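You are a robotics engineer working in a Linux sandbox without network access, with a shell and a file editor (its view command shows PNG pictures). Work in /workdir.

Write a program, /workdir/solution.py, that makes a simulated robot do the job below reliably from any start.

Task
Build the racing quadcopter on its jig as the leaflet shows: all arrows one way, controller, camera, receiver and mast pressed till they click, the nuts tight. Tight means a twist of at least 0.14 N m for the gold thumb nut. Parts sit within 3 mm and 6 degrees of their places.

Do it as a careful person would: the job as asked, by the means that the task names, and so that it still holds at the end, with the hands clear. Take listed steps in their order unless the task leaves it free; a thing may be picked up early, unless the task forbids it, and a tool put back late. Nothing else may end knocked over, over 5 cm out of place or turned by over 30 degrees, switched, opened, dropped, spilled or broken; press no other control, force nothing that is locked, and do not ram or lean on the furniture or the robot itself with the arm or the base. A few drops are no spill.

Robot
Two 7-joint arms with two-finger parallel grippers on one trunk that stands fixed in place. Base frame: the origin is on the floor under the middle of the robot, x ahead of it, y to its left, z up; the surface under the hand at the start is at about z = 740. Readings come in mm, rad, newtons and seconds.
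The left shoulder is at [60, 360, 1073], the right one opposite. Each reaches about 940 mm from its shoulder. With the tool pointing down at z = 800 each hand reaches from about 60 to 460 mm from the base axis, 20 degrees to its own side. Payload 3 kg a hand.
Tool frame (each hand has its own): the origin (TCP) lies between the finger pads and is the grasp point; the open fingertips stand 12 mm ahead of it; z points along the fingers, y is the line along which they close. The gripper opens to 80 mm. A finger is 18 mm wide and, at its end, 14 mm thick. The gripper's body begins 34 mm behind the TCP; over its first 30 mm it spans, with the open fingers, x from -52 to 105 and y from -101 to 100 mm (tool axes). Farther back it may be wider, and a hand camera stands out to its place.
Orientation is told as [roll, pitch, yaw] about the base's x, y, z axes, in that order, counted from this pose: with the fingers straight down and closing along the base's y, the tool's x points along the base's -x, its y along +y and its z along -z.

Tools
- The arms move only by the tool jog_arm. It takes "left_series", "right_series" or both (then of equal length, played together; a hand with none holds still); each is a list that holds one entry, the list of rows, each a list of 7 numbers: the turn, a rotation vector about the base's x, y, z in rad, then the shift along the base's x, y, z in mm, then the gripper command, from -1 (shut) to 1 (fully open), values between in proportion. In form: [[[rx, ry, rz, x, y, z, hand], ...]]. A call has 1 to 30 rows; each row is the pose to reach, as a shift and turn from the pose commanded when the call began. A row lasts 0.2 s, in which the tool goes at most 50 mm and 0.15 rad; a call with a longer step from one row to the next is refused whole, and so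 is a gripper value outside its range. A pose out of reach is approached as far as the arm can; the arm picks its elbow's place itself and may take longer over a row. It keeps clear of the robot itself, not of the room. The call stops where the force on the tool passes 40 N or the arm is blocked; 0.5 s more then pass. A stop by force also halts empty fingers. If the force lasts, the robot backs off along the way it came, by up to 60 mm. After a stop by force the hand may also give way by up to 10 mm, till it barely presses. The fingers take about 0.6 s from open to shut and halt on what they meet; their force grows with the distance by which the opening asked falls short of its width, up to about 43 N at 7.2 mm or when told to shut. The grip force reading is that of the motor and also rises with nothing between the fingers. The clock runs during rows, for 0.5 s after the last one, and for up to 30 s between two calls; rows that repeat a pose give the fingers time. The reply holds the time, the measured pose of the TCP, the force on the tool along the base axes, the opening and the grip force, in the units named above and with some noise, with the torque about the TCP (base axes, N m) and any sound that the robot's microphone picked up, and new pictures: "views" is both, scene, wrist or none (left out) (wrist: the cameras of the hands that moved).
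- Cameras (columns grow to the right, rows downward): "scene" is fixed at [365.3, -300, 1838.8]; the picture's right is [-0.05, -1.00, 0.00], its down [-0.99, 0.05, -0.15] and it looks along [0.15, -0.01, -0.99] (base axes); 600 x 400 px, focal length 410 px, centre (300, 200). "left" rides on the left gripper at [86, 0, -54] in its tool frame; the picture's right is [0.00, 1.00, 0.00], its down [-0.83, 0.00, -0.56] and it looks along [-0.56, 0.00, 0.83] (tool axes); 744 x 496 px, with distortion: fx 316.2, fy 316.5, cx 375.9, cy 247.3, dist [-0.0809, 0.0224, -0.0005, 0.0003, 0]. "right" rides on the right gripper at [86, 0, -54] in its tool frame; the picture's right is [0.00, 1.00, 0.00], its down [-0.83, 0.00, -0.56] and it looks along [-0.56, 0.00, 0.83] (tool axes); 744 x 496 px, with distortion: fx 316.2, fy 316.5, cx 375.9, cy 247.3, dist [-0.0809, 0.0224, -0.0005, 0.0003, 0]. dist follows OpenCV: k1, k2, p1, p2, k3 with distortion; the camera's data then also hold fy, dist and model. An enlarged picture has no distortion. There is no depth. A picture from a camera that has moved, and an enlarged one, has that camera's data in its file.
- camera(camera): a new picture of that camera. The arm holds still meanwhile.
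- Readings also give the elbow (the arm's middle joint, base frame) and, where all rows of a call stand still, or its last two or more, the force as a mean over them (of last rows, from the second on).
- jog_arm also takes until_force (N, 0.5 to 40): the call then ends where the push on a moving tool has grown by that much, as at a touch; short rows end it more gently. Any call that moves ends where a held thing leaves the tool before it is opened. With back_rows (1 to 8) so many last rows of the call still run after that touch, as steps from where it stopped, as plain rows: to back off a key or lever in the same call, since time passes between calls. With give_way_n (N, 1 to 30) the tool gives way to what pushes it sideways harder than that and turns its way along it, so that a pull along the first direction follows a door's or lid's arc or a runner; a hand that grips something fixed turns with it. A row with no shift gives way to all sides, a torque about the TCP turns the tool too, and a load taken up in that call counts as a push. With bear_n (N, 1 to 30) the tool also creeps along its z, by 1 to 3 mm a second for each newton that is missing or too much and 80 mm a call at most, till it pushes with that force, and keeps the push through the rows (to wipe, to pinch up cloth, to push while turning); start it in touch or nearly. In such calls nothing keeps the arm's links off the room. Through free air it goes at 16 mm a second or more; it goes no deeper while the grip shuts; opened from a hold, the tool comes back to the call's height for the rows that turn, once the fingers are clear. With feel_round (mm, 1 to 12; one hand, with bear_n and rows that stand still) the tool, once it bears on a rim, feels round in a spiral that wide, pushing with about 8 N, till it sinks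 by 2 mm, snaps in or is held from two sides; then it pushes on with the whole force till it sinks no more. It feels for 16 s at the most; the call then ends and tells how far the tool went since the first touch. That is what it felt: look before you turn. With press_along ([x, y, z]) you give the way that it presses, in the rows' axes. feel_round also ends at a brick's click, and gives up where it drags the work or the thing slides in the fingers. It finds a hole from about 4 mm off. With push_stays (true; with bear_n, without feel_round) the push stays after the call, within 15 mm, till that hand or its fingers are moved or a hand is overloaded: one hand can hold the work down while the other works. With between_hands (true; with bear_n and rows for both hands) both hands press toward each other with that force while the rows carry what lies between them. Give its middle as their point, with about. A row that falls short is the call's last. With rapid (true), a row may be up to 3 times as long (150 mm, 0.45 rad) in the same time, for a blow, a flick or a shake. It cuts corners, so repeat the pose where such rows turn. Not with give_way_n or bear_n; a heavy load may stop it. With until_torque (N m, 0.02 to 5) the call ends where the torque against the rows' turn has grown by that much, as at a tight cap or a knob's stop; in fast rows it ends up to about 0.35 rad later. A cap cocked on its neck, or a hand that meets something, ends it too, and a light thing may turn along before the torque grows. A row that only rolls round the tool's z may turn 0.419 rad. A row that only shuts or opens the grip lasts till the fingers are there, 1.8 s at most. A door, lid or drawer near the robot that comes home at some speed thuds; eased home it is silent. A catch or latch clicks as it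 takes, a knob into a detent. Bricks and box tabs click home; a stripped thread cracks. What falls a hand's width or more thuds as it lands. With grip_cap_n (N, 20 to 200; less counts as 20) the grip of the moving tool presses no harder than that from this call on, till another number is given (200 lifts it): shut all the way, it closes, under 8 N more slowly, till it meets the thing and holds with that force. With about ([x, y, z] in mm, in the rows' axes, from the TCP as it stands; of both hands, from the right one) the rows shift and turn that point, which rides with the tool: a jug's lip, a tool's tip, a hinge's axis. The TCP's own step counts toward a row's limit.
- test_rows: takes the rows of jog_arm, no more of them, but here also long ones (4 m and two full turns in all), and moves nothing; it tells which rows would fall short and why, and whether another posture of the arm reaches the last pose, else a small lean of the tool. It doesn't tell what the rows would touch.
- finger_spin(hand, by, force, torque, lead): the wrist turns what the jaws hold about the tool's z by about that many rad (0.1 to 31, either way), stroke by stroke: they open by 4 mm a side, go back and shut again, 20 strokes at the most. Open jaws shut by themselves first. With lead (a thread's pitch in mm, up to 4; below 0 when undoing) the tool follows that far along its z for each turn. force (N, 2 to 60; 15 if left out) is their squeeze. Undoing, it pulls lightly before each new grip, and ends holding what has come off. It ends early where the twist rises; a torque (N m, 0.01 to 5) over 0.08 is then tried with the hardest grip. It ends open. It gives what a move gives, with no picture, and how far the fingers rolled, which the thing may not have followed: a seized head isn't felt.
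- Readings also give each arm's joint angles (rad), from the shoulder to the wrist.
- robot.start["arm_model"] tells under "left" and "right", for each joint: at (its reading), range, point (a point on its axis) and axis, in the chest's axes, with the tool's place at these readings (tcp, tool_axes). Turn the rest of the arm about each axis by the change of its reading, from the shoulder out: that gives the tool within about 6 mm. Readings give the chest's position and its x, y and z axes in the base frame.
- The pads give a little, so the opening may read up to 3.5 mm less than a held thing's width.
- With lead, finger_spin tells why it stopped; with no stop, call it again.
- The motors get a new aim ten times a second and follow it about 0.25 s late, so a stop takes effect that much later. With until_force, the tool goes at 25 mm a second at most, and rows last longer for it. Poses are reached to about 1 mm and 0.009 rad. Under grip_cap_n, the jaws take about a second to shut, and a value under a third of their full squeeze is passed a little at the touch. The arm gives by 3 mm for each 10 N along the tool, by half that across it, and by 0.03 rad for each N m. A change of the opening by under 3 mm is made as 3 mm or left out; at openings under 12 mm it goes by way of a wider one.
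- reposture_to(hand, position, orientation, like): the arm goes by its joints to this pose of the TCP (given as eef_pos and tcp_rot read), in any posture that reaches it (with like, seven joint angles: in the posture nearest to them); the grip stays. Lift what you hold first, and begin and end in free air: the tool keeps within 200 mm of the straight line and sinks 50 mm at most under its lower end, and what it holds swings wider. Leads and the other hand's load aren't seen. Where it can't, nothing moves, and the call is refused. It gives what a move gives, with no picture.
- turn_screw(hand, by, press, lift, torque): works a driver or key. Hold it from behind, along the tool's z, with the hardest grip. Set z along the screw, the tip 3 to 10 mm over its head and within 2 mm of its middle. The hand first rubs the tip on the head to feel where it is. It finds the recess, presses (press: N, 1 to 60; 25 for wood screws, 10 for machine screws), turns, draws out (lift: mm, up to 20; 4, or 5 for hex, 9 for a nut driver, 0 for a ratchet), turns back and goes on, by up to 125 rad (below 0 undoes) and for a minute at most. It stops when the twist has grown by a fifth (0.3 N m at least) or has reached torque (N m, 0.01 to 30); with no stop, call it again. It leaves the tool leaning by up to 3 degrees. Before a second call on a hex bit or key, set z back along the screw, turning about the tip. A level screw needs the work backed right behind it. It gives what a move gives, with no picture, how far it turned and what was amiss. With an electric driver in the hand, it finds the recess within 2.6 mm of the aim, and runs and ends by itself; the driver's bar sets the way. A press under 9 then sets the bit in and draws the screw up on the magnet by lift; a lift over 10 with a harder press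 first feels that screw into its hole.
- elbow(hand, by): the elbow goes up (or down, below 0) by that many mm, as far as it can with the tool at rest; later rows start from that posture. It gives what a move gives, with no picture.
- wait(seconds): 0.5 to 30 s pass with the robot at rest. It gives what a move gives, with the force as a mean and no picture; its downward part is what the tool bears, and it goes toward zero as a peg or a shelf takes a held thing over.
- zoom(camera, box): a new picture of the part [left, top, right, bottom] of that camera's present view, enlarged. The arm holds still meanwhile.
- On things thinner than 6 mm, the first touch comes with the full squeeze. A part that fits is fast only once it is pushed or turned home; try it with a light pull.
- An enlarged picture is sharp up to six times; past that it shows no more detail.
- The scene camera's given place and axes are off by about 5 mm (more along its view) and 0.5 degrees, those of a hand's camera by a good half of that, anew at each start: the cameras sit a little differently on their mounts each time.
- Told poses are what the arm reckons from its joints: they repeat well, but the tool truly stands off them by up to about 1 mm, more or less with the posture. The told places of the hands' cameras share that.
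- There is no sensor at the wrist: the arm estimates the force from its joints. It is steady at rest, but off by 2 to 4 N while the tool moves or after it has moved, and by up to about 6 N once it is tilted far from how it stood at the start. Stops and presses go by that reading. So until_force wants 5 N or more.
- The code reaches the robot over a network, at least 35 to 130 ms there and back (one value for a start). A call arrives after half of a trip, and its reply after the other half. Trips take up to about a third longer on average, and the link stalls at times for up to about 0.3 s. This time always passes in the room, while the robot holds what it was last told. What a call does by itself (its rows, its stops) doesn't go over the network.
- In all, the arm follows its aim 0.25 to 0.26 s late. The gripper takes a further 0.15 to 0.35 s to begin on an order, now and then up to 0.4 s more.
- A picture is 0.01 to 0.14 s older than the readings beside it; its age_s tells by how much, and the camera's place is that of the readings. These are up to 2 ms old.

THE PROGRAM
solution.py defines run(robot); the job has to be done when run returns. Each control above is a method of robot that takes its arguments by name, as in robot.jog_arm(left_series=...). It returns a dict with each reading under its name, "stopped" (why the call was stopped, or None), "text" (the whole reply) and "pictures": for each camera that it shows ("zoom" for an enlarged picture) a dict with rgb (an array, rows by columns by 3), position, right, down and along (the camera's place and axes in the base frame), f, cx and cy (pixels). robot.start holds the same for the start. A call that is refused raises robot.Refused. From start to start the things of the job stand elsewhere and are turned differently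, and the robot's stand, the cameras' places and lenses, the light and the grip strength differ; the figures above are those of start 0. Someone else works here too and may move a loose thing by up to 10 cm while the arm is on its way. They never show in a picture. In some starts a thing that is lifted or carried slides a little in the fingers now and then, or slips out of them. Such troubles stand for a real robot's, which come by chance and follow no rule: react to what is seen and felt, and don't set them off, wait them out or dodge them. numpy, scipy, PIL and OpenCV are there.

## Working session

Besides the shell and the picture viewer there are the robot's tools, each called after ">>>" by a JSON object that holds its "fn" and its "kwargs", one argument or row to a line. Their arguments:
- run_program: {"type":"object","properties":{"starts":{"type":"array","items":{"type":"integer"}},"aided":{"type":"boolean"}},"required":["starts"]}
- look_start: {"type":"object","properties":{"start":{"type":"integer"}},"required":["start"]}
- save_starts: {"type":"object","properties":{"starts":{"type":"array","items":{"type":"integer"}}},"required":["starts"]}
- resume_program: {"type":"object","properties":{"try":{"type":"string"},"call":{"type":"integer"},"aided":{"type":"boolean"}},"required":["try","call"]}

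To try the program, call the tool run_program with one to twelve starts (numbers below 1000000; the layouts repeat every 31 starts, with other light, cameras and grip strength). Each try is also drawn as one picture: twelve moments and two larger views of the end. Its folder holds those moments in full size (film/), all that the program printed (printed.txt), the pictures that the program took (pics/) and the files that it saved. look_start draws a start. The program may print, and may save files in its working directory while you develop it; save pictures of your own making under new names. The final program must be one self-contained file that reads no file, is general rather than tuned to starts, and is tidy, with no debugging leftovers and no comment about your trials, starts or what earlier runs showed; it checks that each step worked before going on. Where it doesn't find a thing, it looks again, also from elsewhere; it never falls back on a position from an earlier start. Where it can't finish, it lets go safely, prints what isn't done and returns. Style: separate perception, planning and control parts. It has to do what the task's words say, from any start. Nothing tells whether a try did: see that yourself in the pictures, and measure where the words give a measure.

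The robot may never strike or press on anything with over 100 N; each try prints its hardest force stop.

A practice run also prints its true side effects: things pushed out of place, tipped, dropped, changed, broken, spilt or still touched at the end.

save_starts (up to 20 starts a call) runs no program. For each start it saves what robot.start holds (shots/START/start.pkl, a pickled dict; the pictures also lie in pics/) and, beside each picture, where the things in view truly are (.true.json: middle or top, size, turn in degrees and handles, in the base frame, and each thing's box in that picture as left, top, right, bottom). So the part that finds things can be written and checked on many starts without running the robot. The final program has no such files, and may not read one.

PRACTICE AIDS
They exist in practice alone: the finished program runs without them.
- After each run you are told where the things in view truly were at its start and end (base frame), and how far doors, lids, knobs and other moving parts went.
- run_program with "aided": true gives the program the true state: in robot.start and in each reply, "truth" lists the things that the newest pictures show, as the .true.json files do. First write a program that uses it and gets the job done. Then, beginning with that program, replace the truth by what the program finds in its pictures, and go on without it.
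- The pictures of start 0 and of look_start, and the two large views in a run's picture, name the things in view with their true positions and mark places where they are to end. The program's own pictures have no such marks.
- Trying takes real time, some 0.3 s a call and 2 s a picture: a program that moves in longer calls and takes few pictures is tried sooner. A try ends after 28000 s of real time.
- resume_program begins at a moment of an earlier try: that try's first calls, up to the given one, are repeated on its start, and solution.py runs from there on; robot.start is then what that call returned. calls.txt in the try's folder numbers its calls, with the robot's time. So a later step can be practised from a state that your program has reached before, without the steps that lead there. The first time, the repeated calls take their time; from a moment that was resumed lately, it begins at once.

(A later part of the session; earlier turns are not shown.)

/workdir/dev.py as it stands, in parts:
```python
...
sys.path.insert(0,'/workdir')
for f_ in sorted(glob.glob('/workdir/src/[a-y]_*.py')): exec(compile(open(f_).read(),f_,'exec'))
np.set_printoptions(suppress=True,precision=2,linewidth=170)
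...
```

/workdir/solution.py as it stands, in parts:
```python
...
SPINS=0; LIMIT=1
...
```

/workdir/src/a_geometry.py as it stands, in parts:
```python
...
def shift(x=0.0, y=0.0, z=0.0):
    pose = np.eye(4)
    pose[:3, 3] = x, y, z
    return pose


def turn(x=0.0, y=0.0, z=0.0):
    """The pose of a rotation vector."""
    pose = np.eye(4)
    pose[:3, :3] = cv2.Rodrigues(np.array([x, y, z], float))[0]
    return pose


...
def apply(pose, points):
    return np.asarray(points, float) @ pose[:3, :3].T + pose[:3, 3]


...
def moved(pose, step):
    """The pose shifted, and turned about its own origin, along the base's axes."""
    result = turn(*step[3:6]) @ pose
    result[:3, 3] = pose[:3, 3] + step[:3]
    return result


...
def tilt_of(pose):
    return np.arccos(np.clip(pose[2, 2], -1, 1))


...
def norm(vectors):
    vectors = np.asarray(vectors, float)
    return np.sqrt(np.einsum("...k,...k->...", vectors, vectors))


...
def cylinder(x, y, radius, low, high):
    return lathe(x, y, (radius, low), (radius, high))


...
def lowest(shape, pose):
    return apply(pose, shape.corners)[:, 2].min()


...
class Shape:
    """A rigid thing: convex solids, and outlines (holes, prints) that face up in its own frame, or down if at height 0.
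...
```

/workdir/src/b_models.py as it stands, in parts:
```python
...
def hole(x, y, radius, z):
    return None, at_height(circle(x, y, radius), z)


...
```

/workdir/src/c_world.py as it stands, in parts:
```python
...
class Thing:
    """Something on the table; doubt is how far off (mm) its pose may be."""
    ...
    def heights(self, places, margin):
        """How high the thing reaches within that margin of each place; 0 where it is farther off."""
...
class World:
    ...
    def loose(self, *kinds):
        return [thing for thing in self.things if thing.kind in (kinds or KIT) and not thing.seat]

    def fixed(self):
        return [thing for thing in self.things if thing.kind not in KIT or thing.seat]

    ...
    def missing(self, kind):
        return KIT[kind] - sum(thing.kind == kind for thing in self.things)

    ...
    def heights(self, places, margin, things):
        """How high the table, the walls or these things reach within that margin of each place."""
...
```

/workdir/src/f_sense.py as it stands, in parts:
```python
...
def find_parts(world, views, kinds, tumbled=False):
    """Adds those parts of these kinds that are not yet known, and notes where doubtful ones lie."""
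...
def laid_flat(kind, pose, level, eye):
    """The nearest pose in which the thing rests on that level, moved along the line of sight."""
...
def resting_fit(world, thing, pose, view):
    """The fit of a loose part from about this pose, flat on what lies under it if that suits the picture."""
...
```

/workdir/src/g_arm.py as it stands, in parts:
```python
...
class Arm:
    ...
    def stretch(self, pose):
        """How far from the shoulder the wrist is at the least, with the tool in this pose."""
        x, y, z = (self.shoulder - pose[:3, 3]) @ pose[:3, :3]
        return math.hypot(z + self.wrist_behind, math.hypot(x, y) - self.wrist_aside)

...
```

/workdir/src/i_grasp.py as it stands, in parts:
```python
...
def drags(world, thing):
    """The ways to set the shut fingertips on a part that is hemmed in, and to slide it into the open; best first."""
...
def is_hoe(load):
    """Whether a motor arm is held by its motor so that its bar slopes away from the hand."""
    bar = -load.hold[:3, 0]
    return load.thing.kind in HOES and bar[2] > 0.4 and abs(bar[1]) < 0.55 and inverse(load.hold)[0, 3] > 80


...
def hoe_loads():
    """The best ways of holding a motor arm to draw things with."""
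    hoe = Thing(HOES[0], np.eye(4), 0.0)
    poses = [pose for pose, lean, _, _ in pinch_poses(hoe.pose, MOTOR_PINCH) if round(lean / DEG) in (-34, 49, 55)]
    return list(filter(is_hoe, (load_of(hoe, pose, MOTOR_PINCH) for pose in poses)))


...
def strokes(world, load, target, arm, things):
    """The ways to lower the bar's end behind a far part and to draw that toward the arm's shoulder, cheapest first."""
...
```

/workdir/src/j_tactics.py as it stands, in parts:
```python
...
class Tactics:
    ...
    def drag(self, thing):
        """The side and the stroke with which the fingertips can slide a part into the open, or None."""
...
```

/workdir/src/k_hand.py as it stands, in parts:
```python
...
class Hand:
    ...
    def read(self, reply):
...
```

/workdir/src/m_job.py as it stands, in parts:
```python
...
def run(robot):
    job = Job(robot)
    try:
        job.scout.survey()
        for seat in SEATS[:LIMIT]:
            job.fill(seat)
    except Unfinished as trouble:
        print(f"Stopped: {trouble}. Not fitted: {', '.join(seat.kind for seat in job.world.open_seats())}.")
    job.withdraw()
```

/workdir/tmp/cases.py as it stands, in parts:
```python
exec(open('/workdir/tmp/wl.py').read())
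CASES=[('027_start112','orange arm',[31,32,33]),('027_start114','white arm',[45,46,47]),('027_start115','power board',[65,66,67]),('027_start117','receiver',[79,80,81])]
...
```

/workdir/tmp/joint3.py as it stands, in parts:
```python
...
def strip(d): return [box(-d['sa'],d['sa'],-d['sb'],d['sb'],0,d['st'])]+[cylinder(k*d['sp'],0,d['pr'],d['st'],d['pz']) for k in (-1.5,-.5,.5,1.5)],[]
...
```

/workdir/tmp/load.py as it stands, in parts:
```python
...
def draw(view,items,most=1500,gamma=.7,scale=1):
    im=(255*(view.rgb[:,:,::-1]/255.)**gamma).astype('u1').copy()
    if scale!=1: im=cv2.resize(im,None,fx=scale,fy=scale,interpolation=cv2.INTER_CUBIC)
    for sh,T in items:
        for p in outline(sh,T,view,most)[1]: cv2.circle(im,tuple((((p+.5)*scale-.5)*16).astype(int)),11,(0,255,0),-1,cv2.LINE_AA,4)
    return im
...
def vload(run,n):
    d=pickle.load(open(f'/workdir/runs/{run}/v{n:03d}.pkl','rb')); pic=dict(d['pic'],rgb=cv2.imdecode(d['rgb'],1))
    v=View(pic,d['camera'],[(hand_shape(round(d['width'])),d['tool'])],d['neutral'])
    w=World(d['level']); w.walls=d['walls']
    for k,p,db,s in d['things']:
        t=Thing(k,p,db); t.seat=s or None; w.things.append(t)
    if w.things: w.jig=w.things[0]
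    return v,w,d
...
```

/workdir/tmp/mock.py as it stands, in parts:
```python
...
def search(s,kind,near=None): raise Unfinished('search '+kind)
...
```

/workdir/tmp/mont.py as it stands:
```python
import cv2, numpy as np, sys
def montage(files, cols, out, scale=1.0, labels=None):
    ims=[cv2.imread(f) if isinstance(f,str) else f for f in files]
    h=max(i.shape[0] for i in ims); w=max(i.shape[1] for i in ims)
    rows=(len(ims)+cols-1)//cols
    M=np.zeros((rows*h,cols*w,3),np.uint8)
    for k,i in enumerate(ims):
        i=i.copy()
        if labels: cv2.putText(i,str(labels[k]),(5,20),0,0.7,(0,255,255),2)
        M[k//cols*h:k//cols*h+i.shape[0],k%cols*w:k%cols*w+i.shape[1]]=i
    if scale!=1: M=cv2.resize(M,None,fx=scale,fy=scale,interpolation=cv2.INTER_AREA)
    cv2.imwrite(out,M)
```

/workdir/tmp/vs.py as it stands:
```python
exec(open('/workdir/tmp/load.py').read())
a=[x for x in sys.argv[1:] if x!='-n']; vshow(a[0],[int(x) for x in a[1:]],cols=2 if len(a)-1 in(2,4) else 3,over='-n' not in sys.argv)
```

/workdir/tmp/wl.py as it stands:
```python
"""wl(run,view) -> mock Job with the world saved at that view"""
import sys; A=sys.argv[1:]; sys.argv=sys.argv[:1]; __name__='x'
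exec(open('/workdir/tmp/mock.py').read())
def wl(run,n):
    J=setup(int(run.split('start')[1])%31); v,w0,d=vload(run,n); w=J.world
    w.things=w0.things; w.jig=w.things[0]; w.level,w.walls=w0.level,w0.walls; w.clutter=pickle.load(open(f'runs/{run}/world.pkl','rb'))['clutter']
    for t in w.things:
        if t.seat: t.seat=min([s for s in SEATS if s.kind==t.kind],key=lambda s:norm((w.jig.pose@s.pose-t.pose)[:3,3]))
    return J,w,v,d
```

```bash
cd /workdir && export OMP_NUM_THREADS=1 && cat > tmp/d9.py <<'E'
exec(open('/workdir/tmp/wl.py').read())
J,w,v,d=wl('028_start133',33)
th=w.loose('camera')[0]
print(th.pose.round(2),th.low,th.high,w.level,w.walls)
print([(t.kind,t.middle.round()) for t in w.things if norm(t.middle-th.middle)<250])
print([ (x['name'],x.get('middle') or x.get('top'),x.get('size'),x.get('turn')) for x in (d.get('truth') or [])][:30] if isinstance(d,dict) else type(d))
for name,pose in (('as is',th.pose),('flat',laid_flat('camera',th.pose,w.level,th.middle+[-200,0,300]))):
    th.put(pose,1.5); print(name,th.middle.round(),th.low)
    for load in hoe_loads():
        pl=J.tactics.planners['right']
        raw=list(itertools.islice(strokes(w,load,th,pl.arm,w.fixed()),40))
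        ok=list(itertools.islice(J.tactics.strokes(th,load,w.fixed()),3))
        print(len(raw),len(ok),[round(pl.arm.stretch(s.start)) for s in raw[:5]])
E
python3 tmp/d9.py; cat runs/028_start133/report.txt 2>/dev/null | head -5; ls runs/028_start133 | head -20; python3 tmp/vs.py 028_start133 30 31 32
```

```text
[[   0.58   -0.14   -0.8   943.95]
 [  -0.81   -0.04   -0.58 -468.89]
 [   0.05    0.99   -0.13  748.74]
 [   0.      0.      0.      1.  ]] [ 918.13 -497.01  735.96] [ 951.41 -459.74  758.55] 738.8416910308869 [(array([ 0., -1.,  0.]), np.float64(652.6185882232774)), (array([ 1., -0.,  0.]), np.float64(1050.3902289720409))]
[('white arm', array([ 695., -453.,  756.])), ('power board', array([ 754., -388.,  743.])), ('controller', array([ 719., -573.,  744.])), ('nut', array([ 851., -518.,  745.])), ('nut', array([ 776., -489.,  745.])), ('camera', array([ 937., -480.,  747.]))]
[('bottom plate', None, [155.0, 58.0, 52.0], None), ('orange motor arm', None, [132.0, 31.0, 34.0], None), ('orange motor arm', None, [132.0, 31.0, 34.0], None), ('white motor arm', None, [132.0, 31.0, 34.0], None), ('white motor arm', None, [132.0, 31.0, 34.0], None), ('grey deck plate', None, [155.0, 58.0, 22.0], None), ('blue power board', None, [50.0, 41.0, 9.0], None), ('purple standoff', None, [12.0, 12.0, 30.0], None), ('purple standoff', None, [12.0, 12.0, 30.0], None), ('purple standoff', None, [12.0, 12.0, 30.0], None), ('top plate', None, [155.0, 58.0, 12.0], None), ('red flight controller', None, [41.0, 41.0, 10.0], None), ('yellow nose camera', None, [31.0, 19.0, 24.0], None), ('green tail receiver', None, [39.0, 25.0, 16.0], None), ('white compass mast', None, [38.0, 38.0, 44.0], None), ('gold thumb nut', None, [21.0, 21.0, 12.0], None)]
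as is [ 937. -480.  747.] [ 918.13 -497.01  735.96]
0 0 []
0 0 []
0 0 []
0 0 []
0 0 []
0 0 []
0 0 []
0 0 []
0 0 []
0 0 []
0 0 []
0 0 []
0 0 []
0 0 []
0 0 []
flat [ 936. -480.  748.] [ 918.35 -497.01  738.84]
21 3 [689, 673, 674, 660, 663]
34 3 [668, 660, 658, 668, 674]
40 3 [686, 688, 672, 675, 691]
40 3 [688, 687, 670, 689, 672]
40 3 [671, 691, 674, 677, 662]
40 3 [672, 675, 656, 678, 683]
40 3 [673, 691, 677, 682, 664]
40 3 [675, 679, 684, 684, 679]
40 3 [687, 677, 684, 673, 684]
40 3 [690, 686, 690, 674, 681]
0 0 []
26 3 [689, 680, 684, 688, 692]
39 3 [687, 677, 689, 687, 679]
29 3 [689, 678, 681, 685, 681]
11 3 [689, 705, 694, 694, 700]
calls.txt
calls_log.txt
film
film.png
log.txt
pics
printed.txt
solution.py
v001.pkl
v002.pkl
v003.pkl
v004.pkl
v005.pkl
v006.pkl
v007.pkl
v008.pkl
v009.pkl
v010.pkl
v011.pkl
v012.pkl
```

```bash
cd /workdir && cp -r src bak/src_ctx12_start && python3 - <<'E'
import sys,re; sys.path.insert(0,'tmp'); from sub import sub
def cut(f,a,b):
    import os
    p='/workdir/src/'+[x for x in os.listdir('/workdir/src') if x.startswith(f)][0]
    s=open(p).read(); i=s.index(a); j=s.index(b,i); open(p,'w').write(s[:i]+s[j:])
cut('i_','def drags(','def is_hoe(')
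cut('j_','    def drag(self','    def least_stroke_cost')
cut('m_','    def drag(self','    def draw_near')
cut('m_','        drag = not blockers','        if not blockers and hoes')
sub('m_','self.tidied, self.drags = Counter(), Counter()','self.tidied = Counter()')
sub('m_','moves another one aside, slides it clear, or draws it nearer with a motor arm','moves another one aside, or draws it nearer with a motor arm')
sub('m_','            tool = moved(tool, np.r_[OFFSET, 0, 0, 0, 0])  #dev\n','')
sub('m_','number > 0 or any(OFFSET)','number > 0')
sub('m_','NUT_TORQUE, NUT_LEAD = 0.22, 0.8','NUT_TORQUE, NUT_LEAD, SPINS = 0.22, 0.8, 6')
sub('f_','''                    world.things.append(Thing(kind, entry.pose, SECOND_LOOK if tumbled else FIRST_LOOK))
''','''                    sunk = lowest(SHAPES[kind], entry.pose) < world.level - 1.5
                    pose = laid_flat(kind, entry.pose, world.level, entry.pose[:3, 3] + 1e4 * UP) if sunk else entry.pose
                    world.things.append(Thing(kind, pose, SECOND_LOOK if tumbled else FIRST_LOOK))
''')
sub('i_','''        free = world.heights(points[:, :2] + distances[:, None, None] * way[:2], WIDE, things).max(1) < target.low[2] + 1
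''','''        free = world.heights(points[:, :2] + distances[:, None, None] * way[:2], WIDE, things).max(1) < target.low[2] + 2
''')
E
sed -n 248,372p src/e_detect.py; cat src/h_*.py
```

```text
    near = np.mean(gaps < (2 if kind in KIT and other_kind in KIT else -1.5))
    return near > (0.3 if small.radius > 0.6 * large.radius else 0.6)


def distinct(entries, known):
    """The best of the finds that clash neither with each other nor with a known thing, best first."""
    chosen = []
    for entry in sorted(entries, key=lambda entry: -entry.score):
        if not any(overlap(entry.kind, entry.pose, other.kind, other.pose) for other in chosen + known):
            chosen.append(entry)
    return chosen


def floating(world, kind, poses):
    """For each pose, whether the part would hang in the air."""
    return world.rise(placed(poses, part_points(kind)[::3]), WIDE, world.things) < -8


def lifted(world, guess, views):
    """A guess from one view, moved along the line of sight to the height at which all the views agree best."""
    shape, ray = guess.pattern.shape, guess.view.eye - apply(guess.pose, guess.pattern.shape.middle)
    heights = world.level - lowest(shape, guess.pose) + np.arange(0, 80, 3)
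    poses = stepped(shape, guess.pose, np.outer(heights, np.r_[ray / ray[2], 0, 0, 0]))
    scores = guess.pattern.scores(poses, views) * ~floating(world, guess.pattern.kind, poses)
    return guess._replace(score=scores.max(), pose=poses[scores.argmax()])


def first_guesses(world, lying, views, tumbled):
    """Rough poses in which the colours suggest one of these patterns, best first."""
    regions = [(world.level, world.in_work_area)]
    regions += [(world.level + 45, lambda place: norm((place - world.jig.middle)[:2]) < 150)] * tumbled
    guesses = [guess for pattern, view, (level, within) in itertools.product(lying, views, regions)
               for guess in pattern.guesses(view, level, world.random, within) if guess.score > 0.4]
    guesses = [lifted(world, guess, views) if tumbled else guess for guess in guesses]
    return sorted(guesses, key=lambda guess: -guess.score)


def find(world, lying, views, tumbled):
    """Finds of one kind's patterns that are none of the known things. A part that has tumbled may lie aslant and high up."""
    kind = lying[0].kind
    shape, count, found, tried = SHAPES[kind], world.missing(kind), [], []
    tilts = (0, 0.12 if shape.radius > 50 else 0.03) + (0.3,) * tumbled
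    for score, pose, view, pattern in first_guesses(world, lying, views, tumbled):
        middle = apply(pose, shape.middle)
        repeats = sum(other is pattern and norm(middle - place) < 8 + shape.radius / 3 for other, place in tried)
        sure = [entry for entry in found if entry.score > 0.6]
        if len(tried) > (2 if tumbled else 8) + 6 * count or (len(sure) >= count and score < 0.7):
            break
        if (repeats >= 1 + (not any(overlap(kind, pose, kind, entry.pose) for entry in sure)) or not world.in_work_area(middle)
                or any(overlap(kind, pose, thing.kind, thing.pose) for thing in world.mistakable(kind))):
            continue
        tried.append((pattern, middle))
        entry = pin_down(pattern, pose, view, views, world.random, tilts)
        middle = apply(entry.pose, shape.middle)
        fixtures = [thing for thing in world.things if thing.kind not in KIT]
        sunk = world.heights(middle[None], 0, fixtures)[0] - lowest(shape, entry.pose)
        if 3 < sunk < 25 and shape.radius < 45 and not tumbled:
            ray = view.eye - middle
            entry = pin_down(pattern, shift(*ray * sunk / ray[2]) @ entry.pose, view, views, world.random, tilts)
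        unusual = patterns(kind).index(pattern) >= USUAL_RESTS.get(kind, 1)
        if lowest(shape, entry.pose) > world.level - 5 and not (tumbled and floating(world, kind, entry.pose[None])[0]):
            found.append(entry._replace(score=entry.score - 0.08 * unusual))
    return found


def find_wooden(kind, views, level, centre, known=()):
    """A wooden fixture within some 500 mm of the centre: its outline is laid over a plan of where wood shows."""
    shape, pattern, pitch = SHAPES[kind], patterns(kind)[0], 4.0
    places = np.stack(np.mgrid[-450:450:pitch, -600:600:pitch], -1) + centre[:2]
    total, count = np.zeros((2,) + places.shape[:2], np.float32)
    for view in views:
        rows, columns, shown = view.cells(np.dstack([places, np.full(places.shape[:2], level + 6)]))
        total += shown * colour_maps(view)[pattern.main, rows, columns] / 255
        count += shown
    plan = (2 * total - count) / np.maximum(count, 1)
    for thing in known:
        plan[thing.heights(places, 0) > 0] = -0.5
    half = int(shape.radius / pitch) + 5
    first, _, owner, _ = shape.relief(shift(half * pitch, half * pitch), pitch)
    wood, body = np.zeros((2, 2 * half + 1, 2 * half + 1), np.float32)
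    for layer, cells in ((wood, np.array(shape.colours + [None])[owner] == "wood"), (body, owner >= 0)):
        layer[tuple((np.argwhere(cells) + first).T)] = 1
    ring = cv2.dilate(body, np.ones((7, 7), np.uint8)) - wood
    stencil, peaks = 0.6 * wood / wood.sum() - 0.4 * ring / ring.sum(), []
    for yaw in np.arange(0, 180, 2.0):
        turned = cv2.warpAffine(stencil, cv2.getRotationMatrix2D((half, half), yaw, 1), stencil.shape)
        match = cv2.filter2D(plan, -1, turned, borderType=cv2.BORDER_CONSTANT)
        peaks.append((match.max(), *places[np.unravel_index(match.argmax(), match.shape)], yaw * DEG))
    _, x, y, yaw = max(peaks)
    pose, bounds = flat(x, y, level, yaw), [2, 2, 0.3, 0.002, 0.002, 0.02]
    views = best_views(shape, pose, views)
    if not views:
        return Found(kind, pose, 0.0)
    pose = best_step(shape, pose, views, grid((8, 2), (8, 2), 0, 0, 0, (0.05, 0.0125)), 1.5)[0]
    pose = right_way_round(pattern, refine(shape, pose, views, bounds, (3, 2, 1.5), 300).pose, views, bounds, (2, 1.5))
    return Found(kind, pose, max(peaks)[0])


def slid_home(entry, views, way, extent):
    """A long thing that shows only in part, slid along that way of its own until its ends fit too."""
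    pattern = patterns(entry.kind)[0]
    steps = np.outer(np.arange(-extent, extent, 1.5), np.r_[entry.pose[:3, :3] @ way, 0, 0, 0])
    poses = stepped(pattern.shape, entry.pose, steps)
    corners = pattern.shape.solids[0].corners
    side = corners[corners @ way == (corners @ way).max()]
    spots = np.random.default_rng(0).dirichlet(np.ones(len(side)), 40) @ side * [1, 1, 0.4]
    spots = np.vstack([spots, spots - 2 * np.outer(spots @ way, way)])
    outward, scores = np.sign(spots @ way)[:, None] * way * 3.5, np.zeros(len(poses))
    for view in views:
        (rows, columns, shown), (far_rows, far_columns, far_shown) = (
            view.cells(placed(poses, spots + sign * outward)) for sign in (-1, 1))
        colour = colour_maps(view)[pattern.main]
        scores += (shown * far_shown * (colour[rows, columns] / 255 - colour[far_rows, far_columns] / 255)).sum(1)
    scores = np.maximum(scores, 1) * pattern.scores(poses, views) ** 2
    pose = refine(pattern.shape, poses[scores.argmax()], views, [2, 2, 0.3, 0.002, 0.002, 0.02], (3, 2, 1.5), 300).pose
    return Found(entry.kind, pose, judge(pattern, pose, views))


def find_leaflets(views, jig):
    """The leaflets, which stand behind the jig and face the robot."""
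    pattern, random, found = patterns("leaflet")[0], np.random.default_rng(0), []
    behind = flat(*jig[:3, 3] + [220, 200, 0], wrap(2 * yaw_of(jig) + np.pi) / 2)
    poses = stepped(pattern.shape, behind, grid((100, 7), (800, 9), 0, 0, 0, (0.05, 0.05)))
    scores = np.concatenate([pattern.scores(part, views) for part in np.array_split(poses, 20)])
    for _ in range(2):
# =====================================================================================
# Planning, part 2: routes through free air
# =====================================================================================

STRIDE, SWING = 46.0, 0.14  # the longest step and turn of one row
SNUG = 2.5  # the sideways margin that will do near the two ends of a route
SWIVELS = (0.0, -0.3, 0.3, -0.65, 0.65)
PARKS = {"left": shift(360, 520, 1000) @ TOOL_DOWN, "right": shift(380, -380, 990) @ TOOL_DOWN}
HAND_CORNERS = np.array([(0, 0, 12), (0, 104, -60), (0, -104, -60), (106, 0, -60), (0, 0, -250)])
Stop = namedtuple("Stop", "pose joints")


def leg(start, end):
    """Rows that lead straight from one pose to another, and start and end gently."""
    step = step_between(start, end)
    length = max(norm(step[:3]) / STRIDE, norm(step[3:]) / SWING, 0.01)
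    strides = np.array([0.45] + [1.0] * max(0, int(np.ceil(length - 0.9))) + [0.45] * int(length > 0.45))
    return [moved(start, share * step) for share in np.cumsum(strides) / strides.sum()]


def subdivided(start, end):
    step = step_between(start, end)
    count = int(max(norm(step[:3]) / 49.5, norm(step[3:]) / 0.148)) + 1
    return [moved(start, step * k / count) for k in range(1, count + 1)]


class Planner:
    """Plans for one arm, while the other one is parked."""

    def __init__(self, world, arm, other):
        self.world, self.arm, self.beside = world, arm, other.balls(other.posture(PARKS[other.side])[None])[0]

    def arm_clear(self, postures, sway=0.0):
        """For each posture, whether the arm keeps off the other arm, the walls and all things, if its elbow sways so far."""
        middles, radii = self.arm.balls(postures), BALL_RADII + sway * BALL_SWAYS
        gaps = norm(middles[:, :, None] - self.beside) - radii[:, None] - BALL_RADII
        points = (middles[:, :, None] + radii[:, None, None] * BALL)[:, :-3].reshape(len(postures), -1, 3)
        return (gaps.min((1, 2)) > 43 + sway) & (self.world.rise(points, WIDE, self.world.things) < -WIDE)

    def stances(self, *poses):
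        """The postures at the first pose from which the arm gets to all the others as well."""
        for swivel in SWIVELS if max(map(self.arm.stretch, poses)) < WRIST_REACH else ():
            postures = []
            for pose in poses:
                joints = self.arm.track(postures[-1], pose) if postures else self.arm.posture(pose, swivel)
                if joints is None or self.arm.slack(joints) < 0.12:
                    break
                postures.append(joints)
            else:
                if self.arm_clear(np.array(postures), 8.0).all():
                    yield postures[0]

    def reaches(self, *poses):
        return next(self.stances(*poses), None) is not None

    def headroom(self, poses, width, load, margin=ROOMY):
        """How far the hand, with its load, has to go up at each pose to pass over everything."""
        poses, things = np.array(poses), self.world.others(load and load.thing)
        points = [finger_points(width)[::3], PALM_POINTS[::2]]
        points += [apply(load.hold, part_points(load.thing.kind))] if load else []
        points = placed(poses, np.vstack(points))
        rise = self.world.rise(points, margin, things) + margin
        if margin < ROOMY:
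            return rise
        clutter = (self.world.clutter_at(points) - points[..., 2]).max(1)
        return np.maximum(rise, np.minimum(clutter, 60 + self.world.level - poses[:, 2, 3]))

    def stops_from(self, pose, joints):
        """This stop and others, above it and on the way to where the hand can turn freely."""
        inward = (self.arm.shoulder - pose[:3, 3])[:2]
        to_hub = inward + [450, -170 * np.sign(self.arm.shoulder[1])]
        stops, offsets = [Stop(pose, joints)], [(0, 0), 0.4 * to_hub, to_hub] + [0.16 * inward] * int(norm(inward) > 650)
        for offset, height in list(itertools.product(offsets, (0, 45, 120, 220)))[1:]:
            there = shift(*offset, height) @ pose
            posture = self.arm.track(joints, there) if there[2, 3] < self.world.level + 380 else None
            stops += [Stop(there, posture)] if posture is not None and self.arm.slack(posture) > 0.06 else []
        return stops

    def hazard(self, first, last, ends, width, load):
        """The price (s) of the risk in going from one stop to another by the joints; infinite if the way is blocked.

        An arm that starts too near to something may still move away from it.
        """
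        corners = placed(self.arm.forward(np.linspace(first.joints, last.joints, 9))[0], HAND_CORNERS)
        postures = np.linspace(first.joints, last.joints, 8 + int(norm(np.diff(corners, axis=0)).max(1).sum() / 10))
        poses = self.arm.forward(postures)[0]
        line = np.linspace(first.pose, last.pose, len(poses))[:, :3, 3]
        if norm(poses[:, :3, 3] - line).max() > 150 or poses[:, 2, 3].min() < line[:, 2].min() - 35:
            return np.inf
        arm_clear, hand_clear = self.arm_clear(postures[::-2])[::-1], self.headroom(poses, width, load, SNUG) < -2
        if not (arm_clear[0 if arm_clear[0] else 3:].all() and hand_clear[0 if hand_clear[0] else 3:].all()):
            return np.inf
        corners = placed(poses, HAND_CORNERS[:4])
        far = poses[np.min([norm((corners - apply(end, HAND_CORNERS[:4]))[..., :2]).max(1) for end in ends], axis=0) > 45]
        if not len(far) or self.headroom(far, width, load).max() < 0:
            return 0.0
        return 12.0 if self.headroom(far, width, load, WIDE).max() < 0 else np.inf

    def quickest(self, stops, width, load):
        """The quickest safe way from the first of these stops to the last, by any of the others; or None."""
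        postures, checked = np.array([stop.joints for stop in stops]), set()
        times = 1.0 + 1.3 * np.abs(postures[:, None] - postures).max(-1)
        times[:, ~self.arm_clear(postures) | (self.headroom([stop.pose for stop in stops], width, load, SNUG) > -2)] = np.inf
        while True:
            before, path = dijkstra(times, indices=0, return_predecessors=True)[1], [len(stops) - 1]
            while path[0] > 0:
                path.insert(0, before[path[0]])
            if path[0] < 0:
                return None
            step = next((step for step in zip(path, path[1:]) if step not in checked), None)
            if step is None:
                return [stops[index] for index in path[1:]]
            times[step] += self.hazard(stops[step[0]], stops[step[1]], (stops[0].pose, stops[-1].pose), width, load)
            checked.add(step)

    def route(self, start, joints, poses, width, load):
        """The stops on the way to the first of the poses, in a stance that suits them all; or None."""
        tracked = self.arm.track(joints, start)
        outward = self.stops_from(start, joints if tracked is None or np.abs(tracked - joints).max() > 0.3 else tracked)
        stances = sorted(self.stances(*poses), key=lambda last: 4 * abs(last[2]) + np.abs(last - joints).max())
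        ways = (self.quickest(outward + self.stops_from(poses[0], last)[::-1], width, load) for last in stances[:3])
        return next(filter(None, ways), None)

    def viewpoint(self, pose):
        """The pose, a little way back from this one, from which the open hand's camera looks at what it is to take."""
        for back in (pose @ shift(z=-50), raised(pose, 50)):
            rise = self.headroom([back], FULLY_OPEN, None, WIDE)[0] + 4
            if rise < 45:
                return raised(back, max(0, rise))
        return None

    def hover(self, pose, width, load, least=10.0):
        """The pose straight above this one from which the hand can set off."""
        for height in np.arange(least, 130, 8):
            if self.headroom([raised(pose, height)], width, load, SNUG + 0.5)[0] < -3:
                return raised(pose, height)
        return raised(pose, 130)
```

```bash
cd /workdir && export OMP_NUM_THREADS=1 && grep -n -B1 -A3 "inspect nut" runs/028_start128/log.txt | cut -c1-170 | head -60
```

```text
79- 213.4   close nut 0.82 0.75 6.4
80: 213.4 inspect nut 0.75 [-0.05  0.13  0.1   0.   -0.    1.95]
81- 215.1 take nut right relay [0 0 7] 1.52 [ 463.14 -199.08  755.64] 49 35 541
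82- 219.8 gripped 20.0 20.2
83-   view 30
--
89- 241.9   close nut 0.58 0.48 87.2
90: 241.9 inspect nut 0.6 [ 3.58  0.1  -7.02  2.48  1.23 -1.08]
91- 243.2 take nut right relay [0 0 7] 1.72 [ 480.9  -220.52  755.64] 49 123 381
92- 248.0 gripped 18.9 20.2
93-   view 33
--
99- 267.6   close nut 0.31 0.3 4.5
100: 267.6 inspect nut 0.6 [ 3.24 -5.42  0.   -0.    0.   -1.61]
101- 269.0 take nut right relay [0 0 7] 0.0 [ 482.97 -224.92  754.18] 0 75 373
102- 273.8 gripped 18.7 20.2
103-   view 36
--
109- 286.0   close nut 0.37 0.34 4.1
110: 286.0 inspect nut 0.6 [-2.96 -7.4  -0.    0.    0.    0.53]
111- 287.5 take nut right relay [0 0 7] 0.0 [ 476.78 -226.89  754.18] 0 76 367
112- 292.4 gripped 18.9 20.2
113-   view 39
```

```bash
cd /workdir && export OMP_NUM_THREADS=1 && sed -n 74,112p runs/028_start128/log.txt | grep "view\|inspect" | cut -c1-100; cat tmp/cf.py; python3 tmp/cf.py nut 028_start128:32 028_start128:35 028_start128:38
```

```text
   view 27
   view 28
   view 29
 213.4 inspect nut 0.75 [-0.05  0.13  0.1   0.   -0.    1.95]
   view 30
   view 31
   view 32
 241.9 inspect nut 0.6 [ 3.58  0.1  -7.02  2.48  1.23 -1.08]
   view 33
   view 34
   view 35
 267.6 inspect nut 0.6 [ 3.24 -5.42  0.   -0.    0.   -1.61]
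   view 36
   view 37
   view 38
 286.0 inspect nut 0.6 [-2.96 -7.4  -0.    0.    0.    0.53]
"""cf.py kind RUN:N ...: close fit drawn"""
exec(open('/workdir/tmp/load.py').read())
k=sys.argv[1]; ims=[]
for a in sys.argv[2:]:
    r,n=a.split(':'); v,w,d=vload(r,int(n)); th=min(w.loose(k),key=lambda t:norm(t.middle-d['tool'][:3,3]))
    p,s=close_fit(w,th,v); print(a,round(s,2),round(tilt_of(p)/DEG),apply(p,th.shape.middle)); im=draw(v,[(th.shape,p)],300); ims.append(cv2.resize(im,(620,414)))
cv2.imwrite('tmp/o.png',np.hstack(ims))
028_start128:32 0.58 87 [ 483.41 -224.35  743.04]
028_start128:35 0.3 0 [ 482.97 -224.92  745.68]
028_start128:38 0.37 175 [ 476.68 -227.29  748.5 ]
```

View /workdir/tmp/o.png

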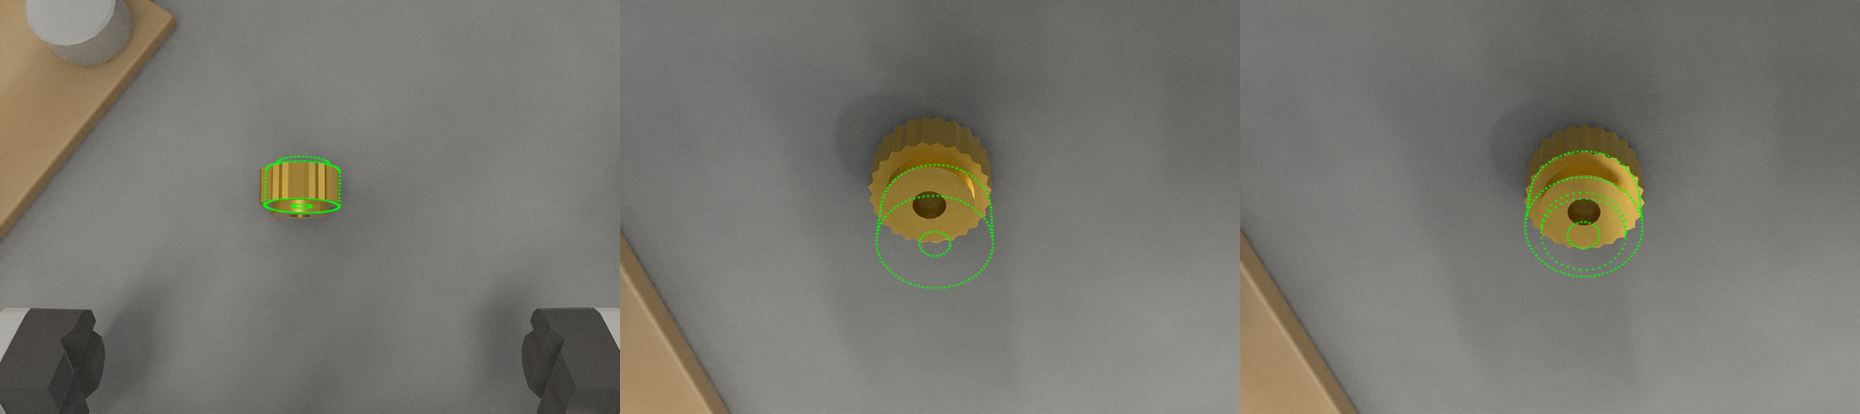

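```bash
cd /workdir && export OMP_NUM_THREADS=1 && cat > tmp/d10.py <<'E'
exec(open('/workdir/tmp/load.py').read())
ims=[]
for n in (32,35,38):
    v,w,d=vload('028_start128',n); th=min(w.loose('nut'),key=lambda t:norm(t.middle-d['tool'][:3,3]))
    tr=[x for x in d['truth'] if 'nut' in x['name']]; print([{k:x[k] for k in x if k not in('name','box')} for x in tr][:1])
    w.things.remove(th); w.random=np.random.default_rng(0); old=list(w.things)
    while w.missing('nut')>1: w.things.append(Thing('nut',shift(0,0,0),1))
    find_parts(w,[v],['nut'],True); t=w.things[-1]; print('found',t.kind,t.middle.round(1),round(tilt_of(t.pose)/DEG))
    for flip in (np.eye(4),FLIPS['nut'][0]):
        f=resting_fit(w,t,t.pose@flip,v); print(round(f.score,2),round(tilt_of(f.pose)/DEG),apply(f.pose,t.shape.middle).round(1))
        im=draw(v,[(t.shape,f.pose)],300); h,ww=im.shape[:2]; ims.append(cv2.resize(im[h//2-110:h//2+70,ww//2-90:ww//2+90],(360,360)))
cv2.imwrite('tmp/o.png',np.vstack([np.hstack(ims[::2]),np.hstack(ims[1::2])]))
E
python3 tmp/d10.py
```

```text
[]
found nut [ 483.3 -223.1  749.8] 90
0.55 90 [ 483.3 -223.   749.8]
0.55 90 [ 482.4 -221.8  749.8]
[]
found nut [ 481.4 -234.6  745.3] 0
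0.67 0 [ 481.3 -234.9  745.7]
0.67 180 [ 481.8 -233.5  745.7]
[]
found nut [ 475.5 -232.1  745.3] 0
0.69 0 [ 475.4 -232.4  745.7]
0.66 180 [ 475.7 -230.9  745.7]
```

View /workdir/tmp/o.png

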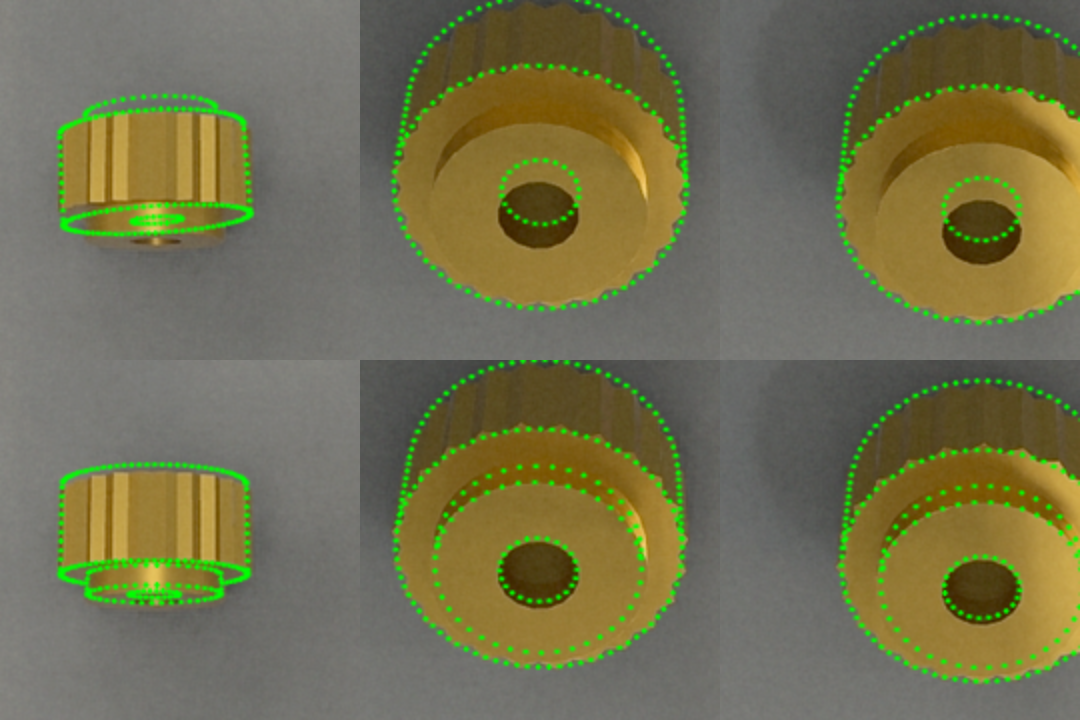

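```bash
cd /workdir && export OMP_NUM_THREADS=1 && cat > tmp/d11.py <<'E'
exec(open('/workdir/tmp/load.py').read())
cases=[]
for n,mid,flip in ((35,(481.8,-233.5,745.7),1),(38,(475.7,-230.9,745.7),1),(29,None,0),(32,None,2)):
    v,w,d=vload('028_start128',n); th=min(w.loose('nut'),key=lambda t:norm(t.middle-d['tool'][:3,3]))
    if flip==1: pose=shift(*mid)@turn(x=np.pi)@shift(z=-6)
    elif flip==0: pose=th.pose
    else:
        p=th.pose@FLIPS['nut'][0]; pose=shift(*(np.array([482.4,-221.8,749.8])-apply(p,[0,0,6])))@p
    cases.append((v,w,th,pose))
for R,h,r,H in [(10.1,2.1,7.2,12),(10.1,3,7.2,12),(10.1,3,7.0,12),(10.1,3.5,7.2,12),(10.1,3,7.4,12),(10.3,3,7.2,12),(9.9,3,7.2,12),(10.1,2.6,7.2,12),(10.1,3,7.2,11.5),(10.1,4,7.2,12)]:
    SHAPES['nut']=Shape([("yellow", cylinder(0, 0, R, h, H)), (None, cylinder(0, 0, r, 0, h))],[hole(0, 0, 2.7, z) for z in (H, 0)])
    out=[]
    for v,w,th,pose in cases:
        th.shape=SHAPES['nut']; out+=[[round(resting_fit(w,th,pose@f,v).score,2) for f in (np.eye(4),FLIPS['nut'][0])]]
    print(R,h,r,H,np.array(out).tolist())
E
python3 tmp/d11.py
```

```text
10.1 2.1 7.2 12 [[0.67, 0.66], [0.67, 0.67], [0.64, 0.75], [0.55, 0.54]]
10.1 3 7.2 12 [[0.69, 0.73], [0.79, 0.74], [0.64, 0.77], [0.83, 0.6]]
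10.1 3 7.0 12 [[0.65, 0.73], [0.65, 0.74], [0.6, 0.77], [0.83, 0.6]]
10.1 3.5 7.2 12 [[0.78, 0.76], [0.79, 0.76], [0.6, 0.76], [0.71, 0.63]]
10.1 3 7.4 12 [[0.78, 0.73], [0.77, 0.74], [0.64, 0.77], [0.83, 0.59]]
10.3 3 7.2 12 [[0.72, 0.76], [0.73, 0.77], [0.55, 0.81], [0.85, 0.62]]
9.9 3 7.2 12 [[0.81, 0.76], [0.81, 0.78], [0.65, 0.81], [0.81, 0.58]]
10.1 2.6 7.2 12 [[0.69, 0.7], [0.7, 0.69], [0.64, 0.77], [0.76, 0.57]]
10.1 3 7.2 11.5 [[0.79, 0.78], [0.79, 0.8], [0.61, 0.74], [0.84, 0.63]]
10.1 4 7.2 12 [[0.77, 0.74], [0.77, 0.76], [0.6, 0.77], [0.66, 0.54]]
```

```bash
cd /workdir && export OMP_NUM_THREADS=1 && sed -i 's/^for R,h,r,H in .*/for R,h,r,H,k in [(10.0,3,7.3,12,1),(10.0,3,7.3,12,2),(10.0,3,7.3,12,3),(10.1,3,7.3,12,3),(10.2,3,7.3,12,3),(10.1,3,7.5,12,3),(10.1,3,7.3,12,5)]:/; s/for z in (H, 0)\])/for z in (H, 0)]*k)/; s/print(R,h,r,H,/print(R,h,r,H,k,/' tmp/d11.py && python3 tmp/d11.py
```

```text
10.0 3 7.3 12 1 [[0.82, 0.76], [0.82, 0.77], [0.6, 0.82], [0.82, 0.59]]
10.0 3 7.3 12 2 [[0.83, 0.73], [0.83, 0.74], [0.66, 0.73], [0.84, 0.53]]
10.0 3 7.3 12 3 [[0.84, 0.7], [0.85, 0.71], [0.73, 0.85], [0.85, 0.64]]
10.1 3 7.3 12 3 [[0.75, 0.68], [0.75, 0.68], [0.7, 0.8], [0.86, 0.5]]
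10.2 3 7.3 12 3 [[0.79, 0.63], [0.79, 0.62], [0.69, 0.84], [0.85, 0.53]]
10.1 3 7.5 12 3 [[0.82, 0.68], [0.81, 0.68], [0.69, 0.8], [0.85, 0.51]]
10.1 3 7.3 12 5 [[0.78, 0.64], [0.78, 0.64], [0.74, 0.83], [0.87, 0.67]]
```

```bash
cd /workdir && python3 - <<'E'
import sys; sys.path.insert(0,'tmp'); from sub import sub
sub('b_','''cylinder(0, 0, 10.1, 2.1, 12)), (None, cylinder(0, 0, 7.2, 0, 2.1))],
                 [hole(0, 0, 2.7, z) for z in (12, 0)]),''','''cylinder(0, 0, 10, 3, 12)), (None, cylinder(0, 0, 7.3, 0, 3))],
                 [hole(0, 0, 2.7, z) for z in (12, 0)] * 3),  # the hole counts thrice, as the knurled rim tells little''')
sub('b_','Pinch((0, 0, 7), None, 20.2, 4.5, 2, 0)','Pinch((0, 0, 7.5), None, 20.2, 5, 2.5, 0)')
E
cat > build.py <<'E'
"""Makes the self-contained solution.py from src/."""
import glob,re,sys
HEAD='''"""Builds the racing quadcopter on its jig.

The hand cameras find the jig and the parts by laying known shapes over their pictures. Each part is then looked at from
close by, picked up, measured in the fingers, lined up over its pins and lowered; it is pressed till it clicks or run down
its thread till it is tight where the leaflet says so. Parts that are in the way, fallen over or too far off are first
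moved to free spots, and parts that go missing are searched for.

The file is laid out as: geometry, the kit, the world, perception, planning, control.
"""
'''
parts=[]
for f in sorted(glob.glob('/workdir/src/[a-y]_*.py')):
    parts.append(''.join(l for l in open(f) if not l.rstrip().endswith('#dev')).strip('\n'))
text=HEAD+'\n\n\n'.join(parts).replace('SEATS[:LIMIT]','SEATS')+'\n'
assert not re.search(r'\blog[(.]|LIMIT|#dev',text)
compile(text,'solution.py','exec')
open(sys.argv[1] if sys.argv[1:] else '/workdir/solution.py','w').write(text)
print(len(text.splitlines()),'lines;',sum(len(l)>130 for l in text.splitlines()),'over 130')
E
python3 build.py tmp/built.py; python3 -m pyflakes tmp/built.py 2>&1 | head; echo "exec(open('/workdir/dev.py').read())" > solution.py; export OMP_NUM_THREADS=1; python3 tmp/mock.py 9 30 2>&1 | tail -5 | cut -c1-400
```

```text
python3.13: No module named pyflakes
== 9
   FAILED search nut 18
   bottomp:r> standof:r> orangea:r40 HOE(camera,114,26,686) orangea:r>15 powerbo:r> receive:r>49 camera:r~ standof:r>-26 nut:r>-15 sim 708 cpu 20
== 30
   standof:r> whitear:r28 HOE(nut,45,21,677) standof:l>55!702 bottomp:l>23 powerbo:r> receive:r~ camera:r>-15 standof:l>-15 nut:r>-26 mast:l> sim 757 cpu 22Traceback (most recent call last):
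  File "/workdir/build.py", line 17, in <module>
    assert not re.search(r'\blog[(.]|LIMIT|#dev',text)
           ^^^^^^^^^^^^^^^^^^^^^^^^^^^^^^^^^^^^^^^^^^^
AssertionError
```

```bash
cd /workdir && sed -i "s/r'\\\\blog\[(.\]|LIMIT|#dev'/r'(?<![.\\\\w])log[(.]|LIMIT|#dev'/" build.py && grep -n "assert" build.py && python3 build.py tmp/built.py && python3 -c "
import importlib.util as u; s=u.spec_from_file_location('b','tmp/built.py'); m=u.module_from_spec(s); s.loader.exec_module(m); print('ok')"
```

```text
17:assert not re.search(r'(?<![.\w])log[(.]|LIMIT|#dev',text)
2803 lines; 12 over 130
ok
```

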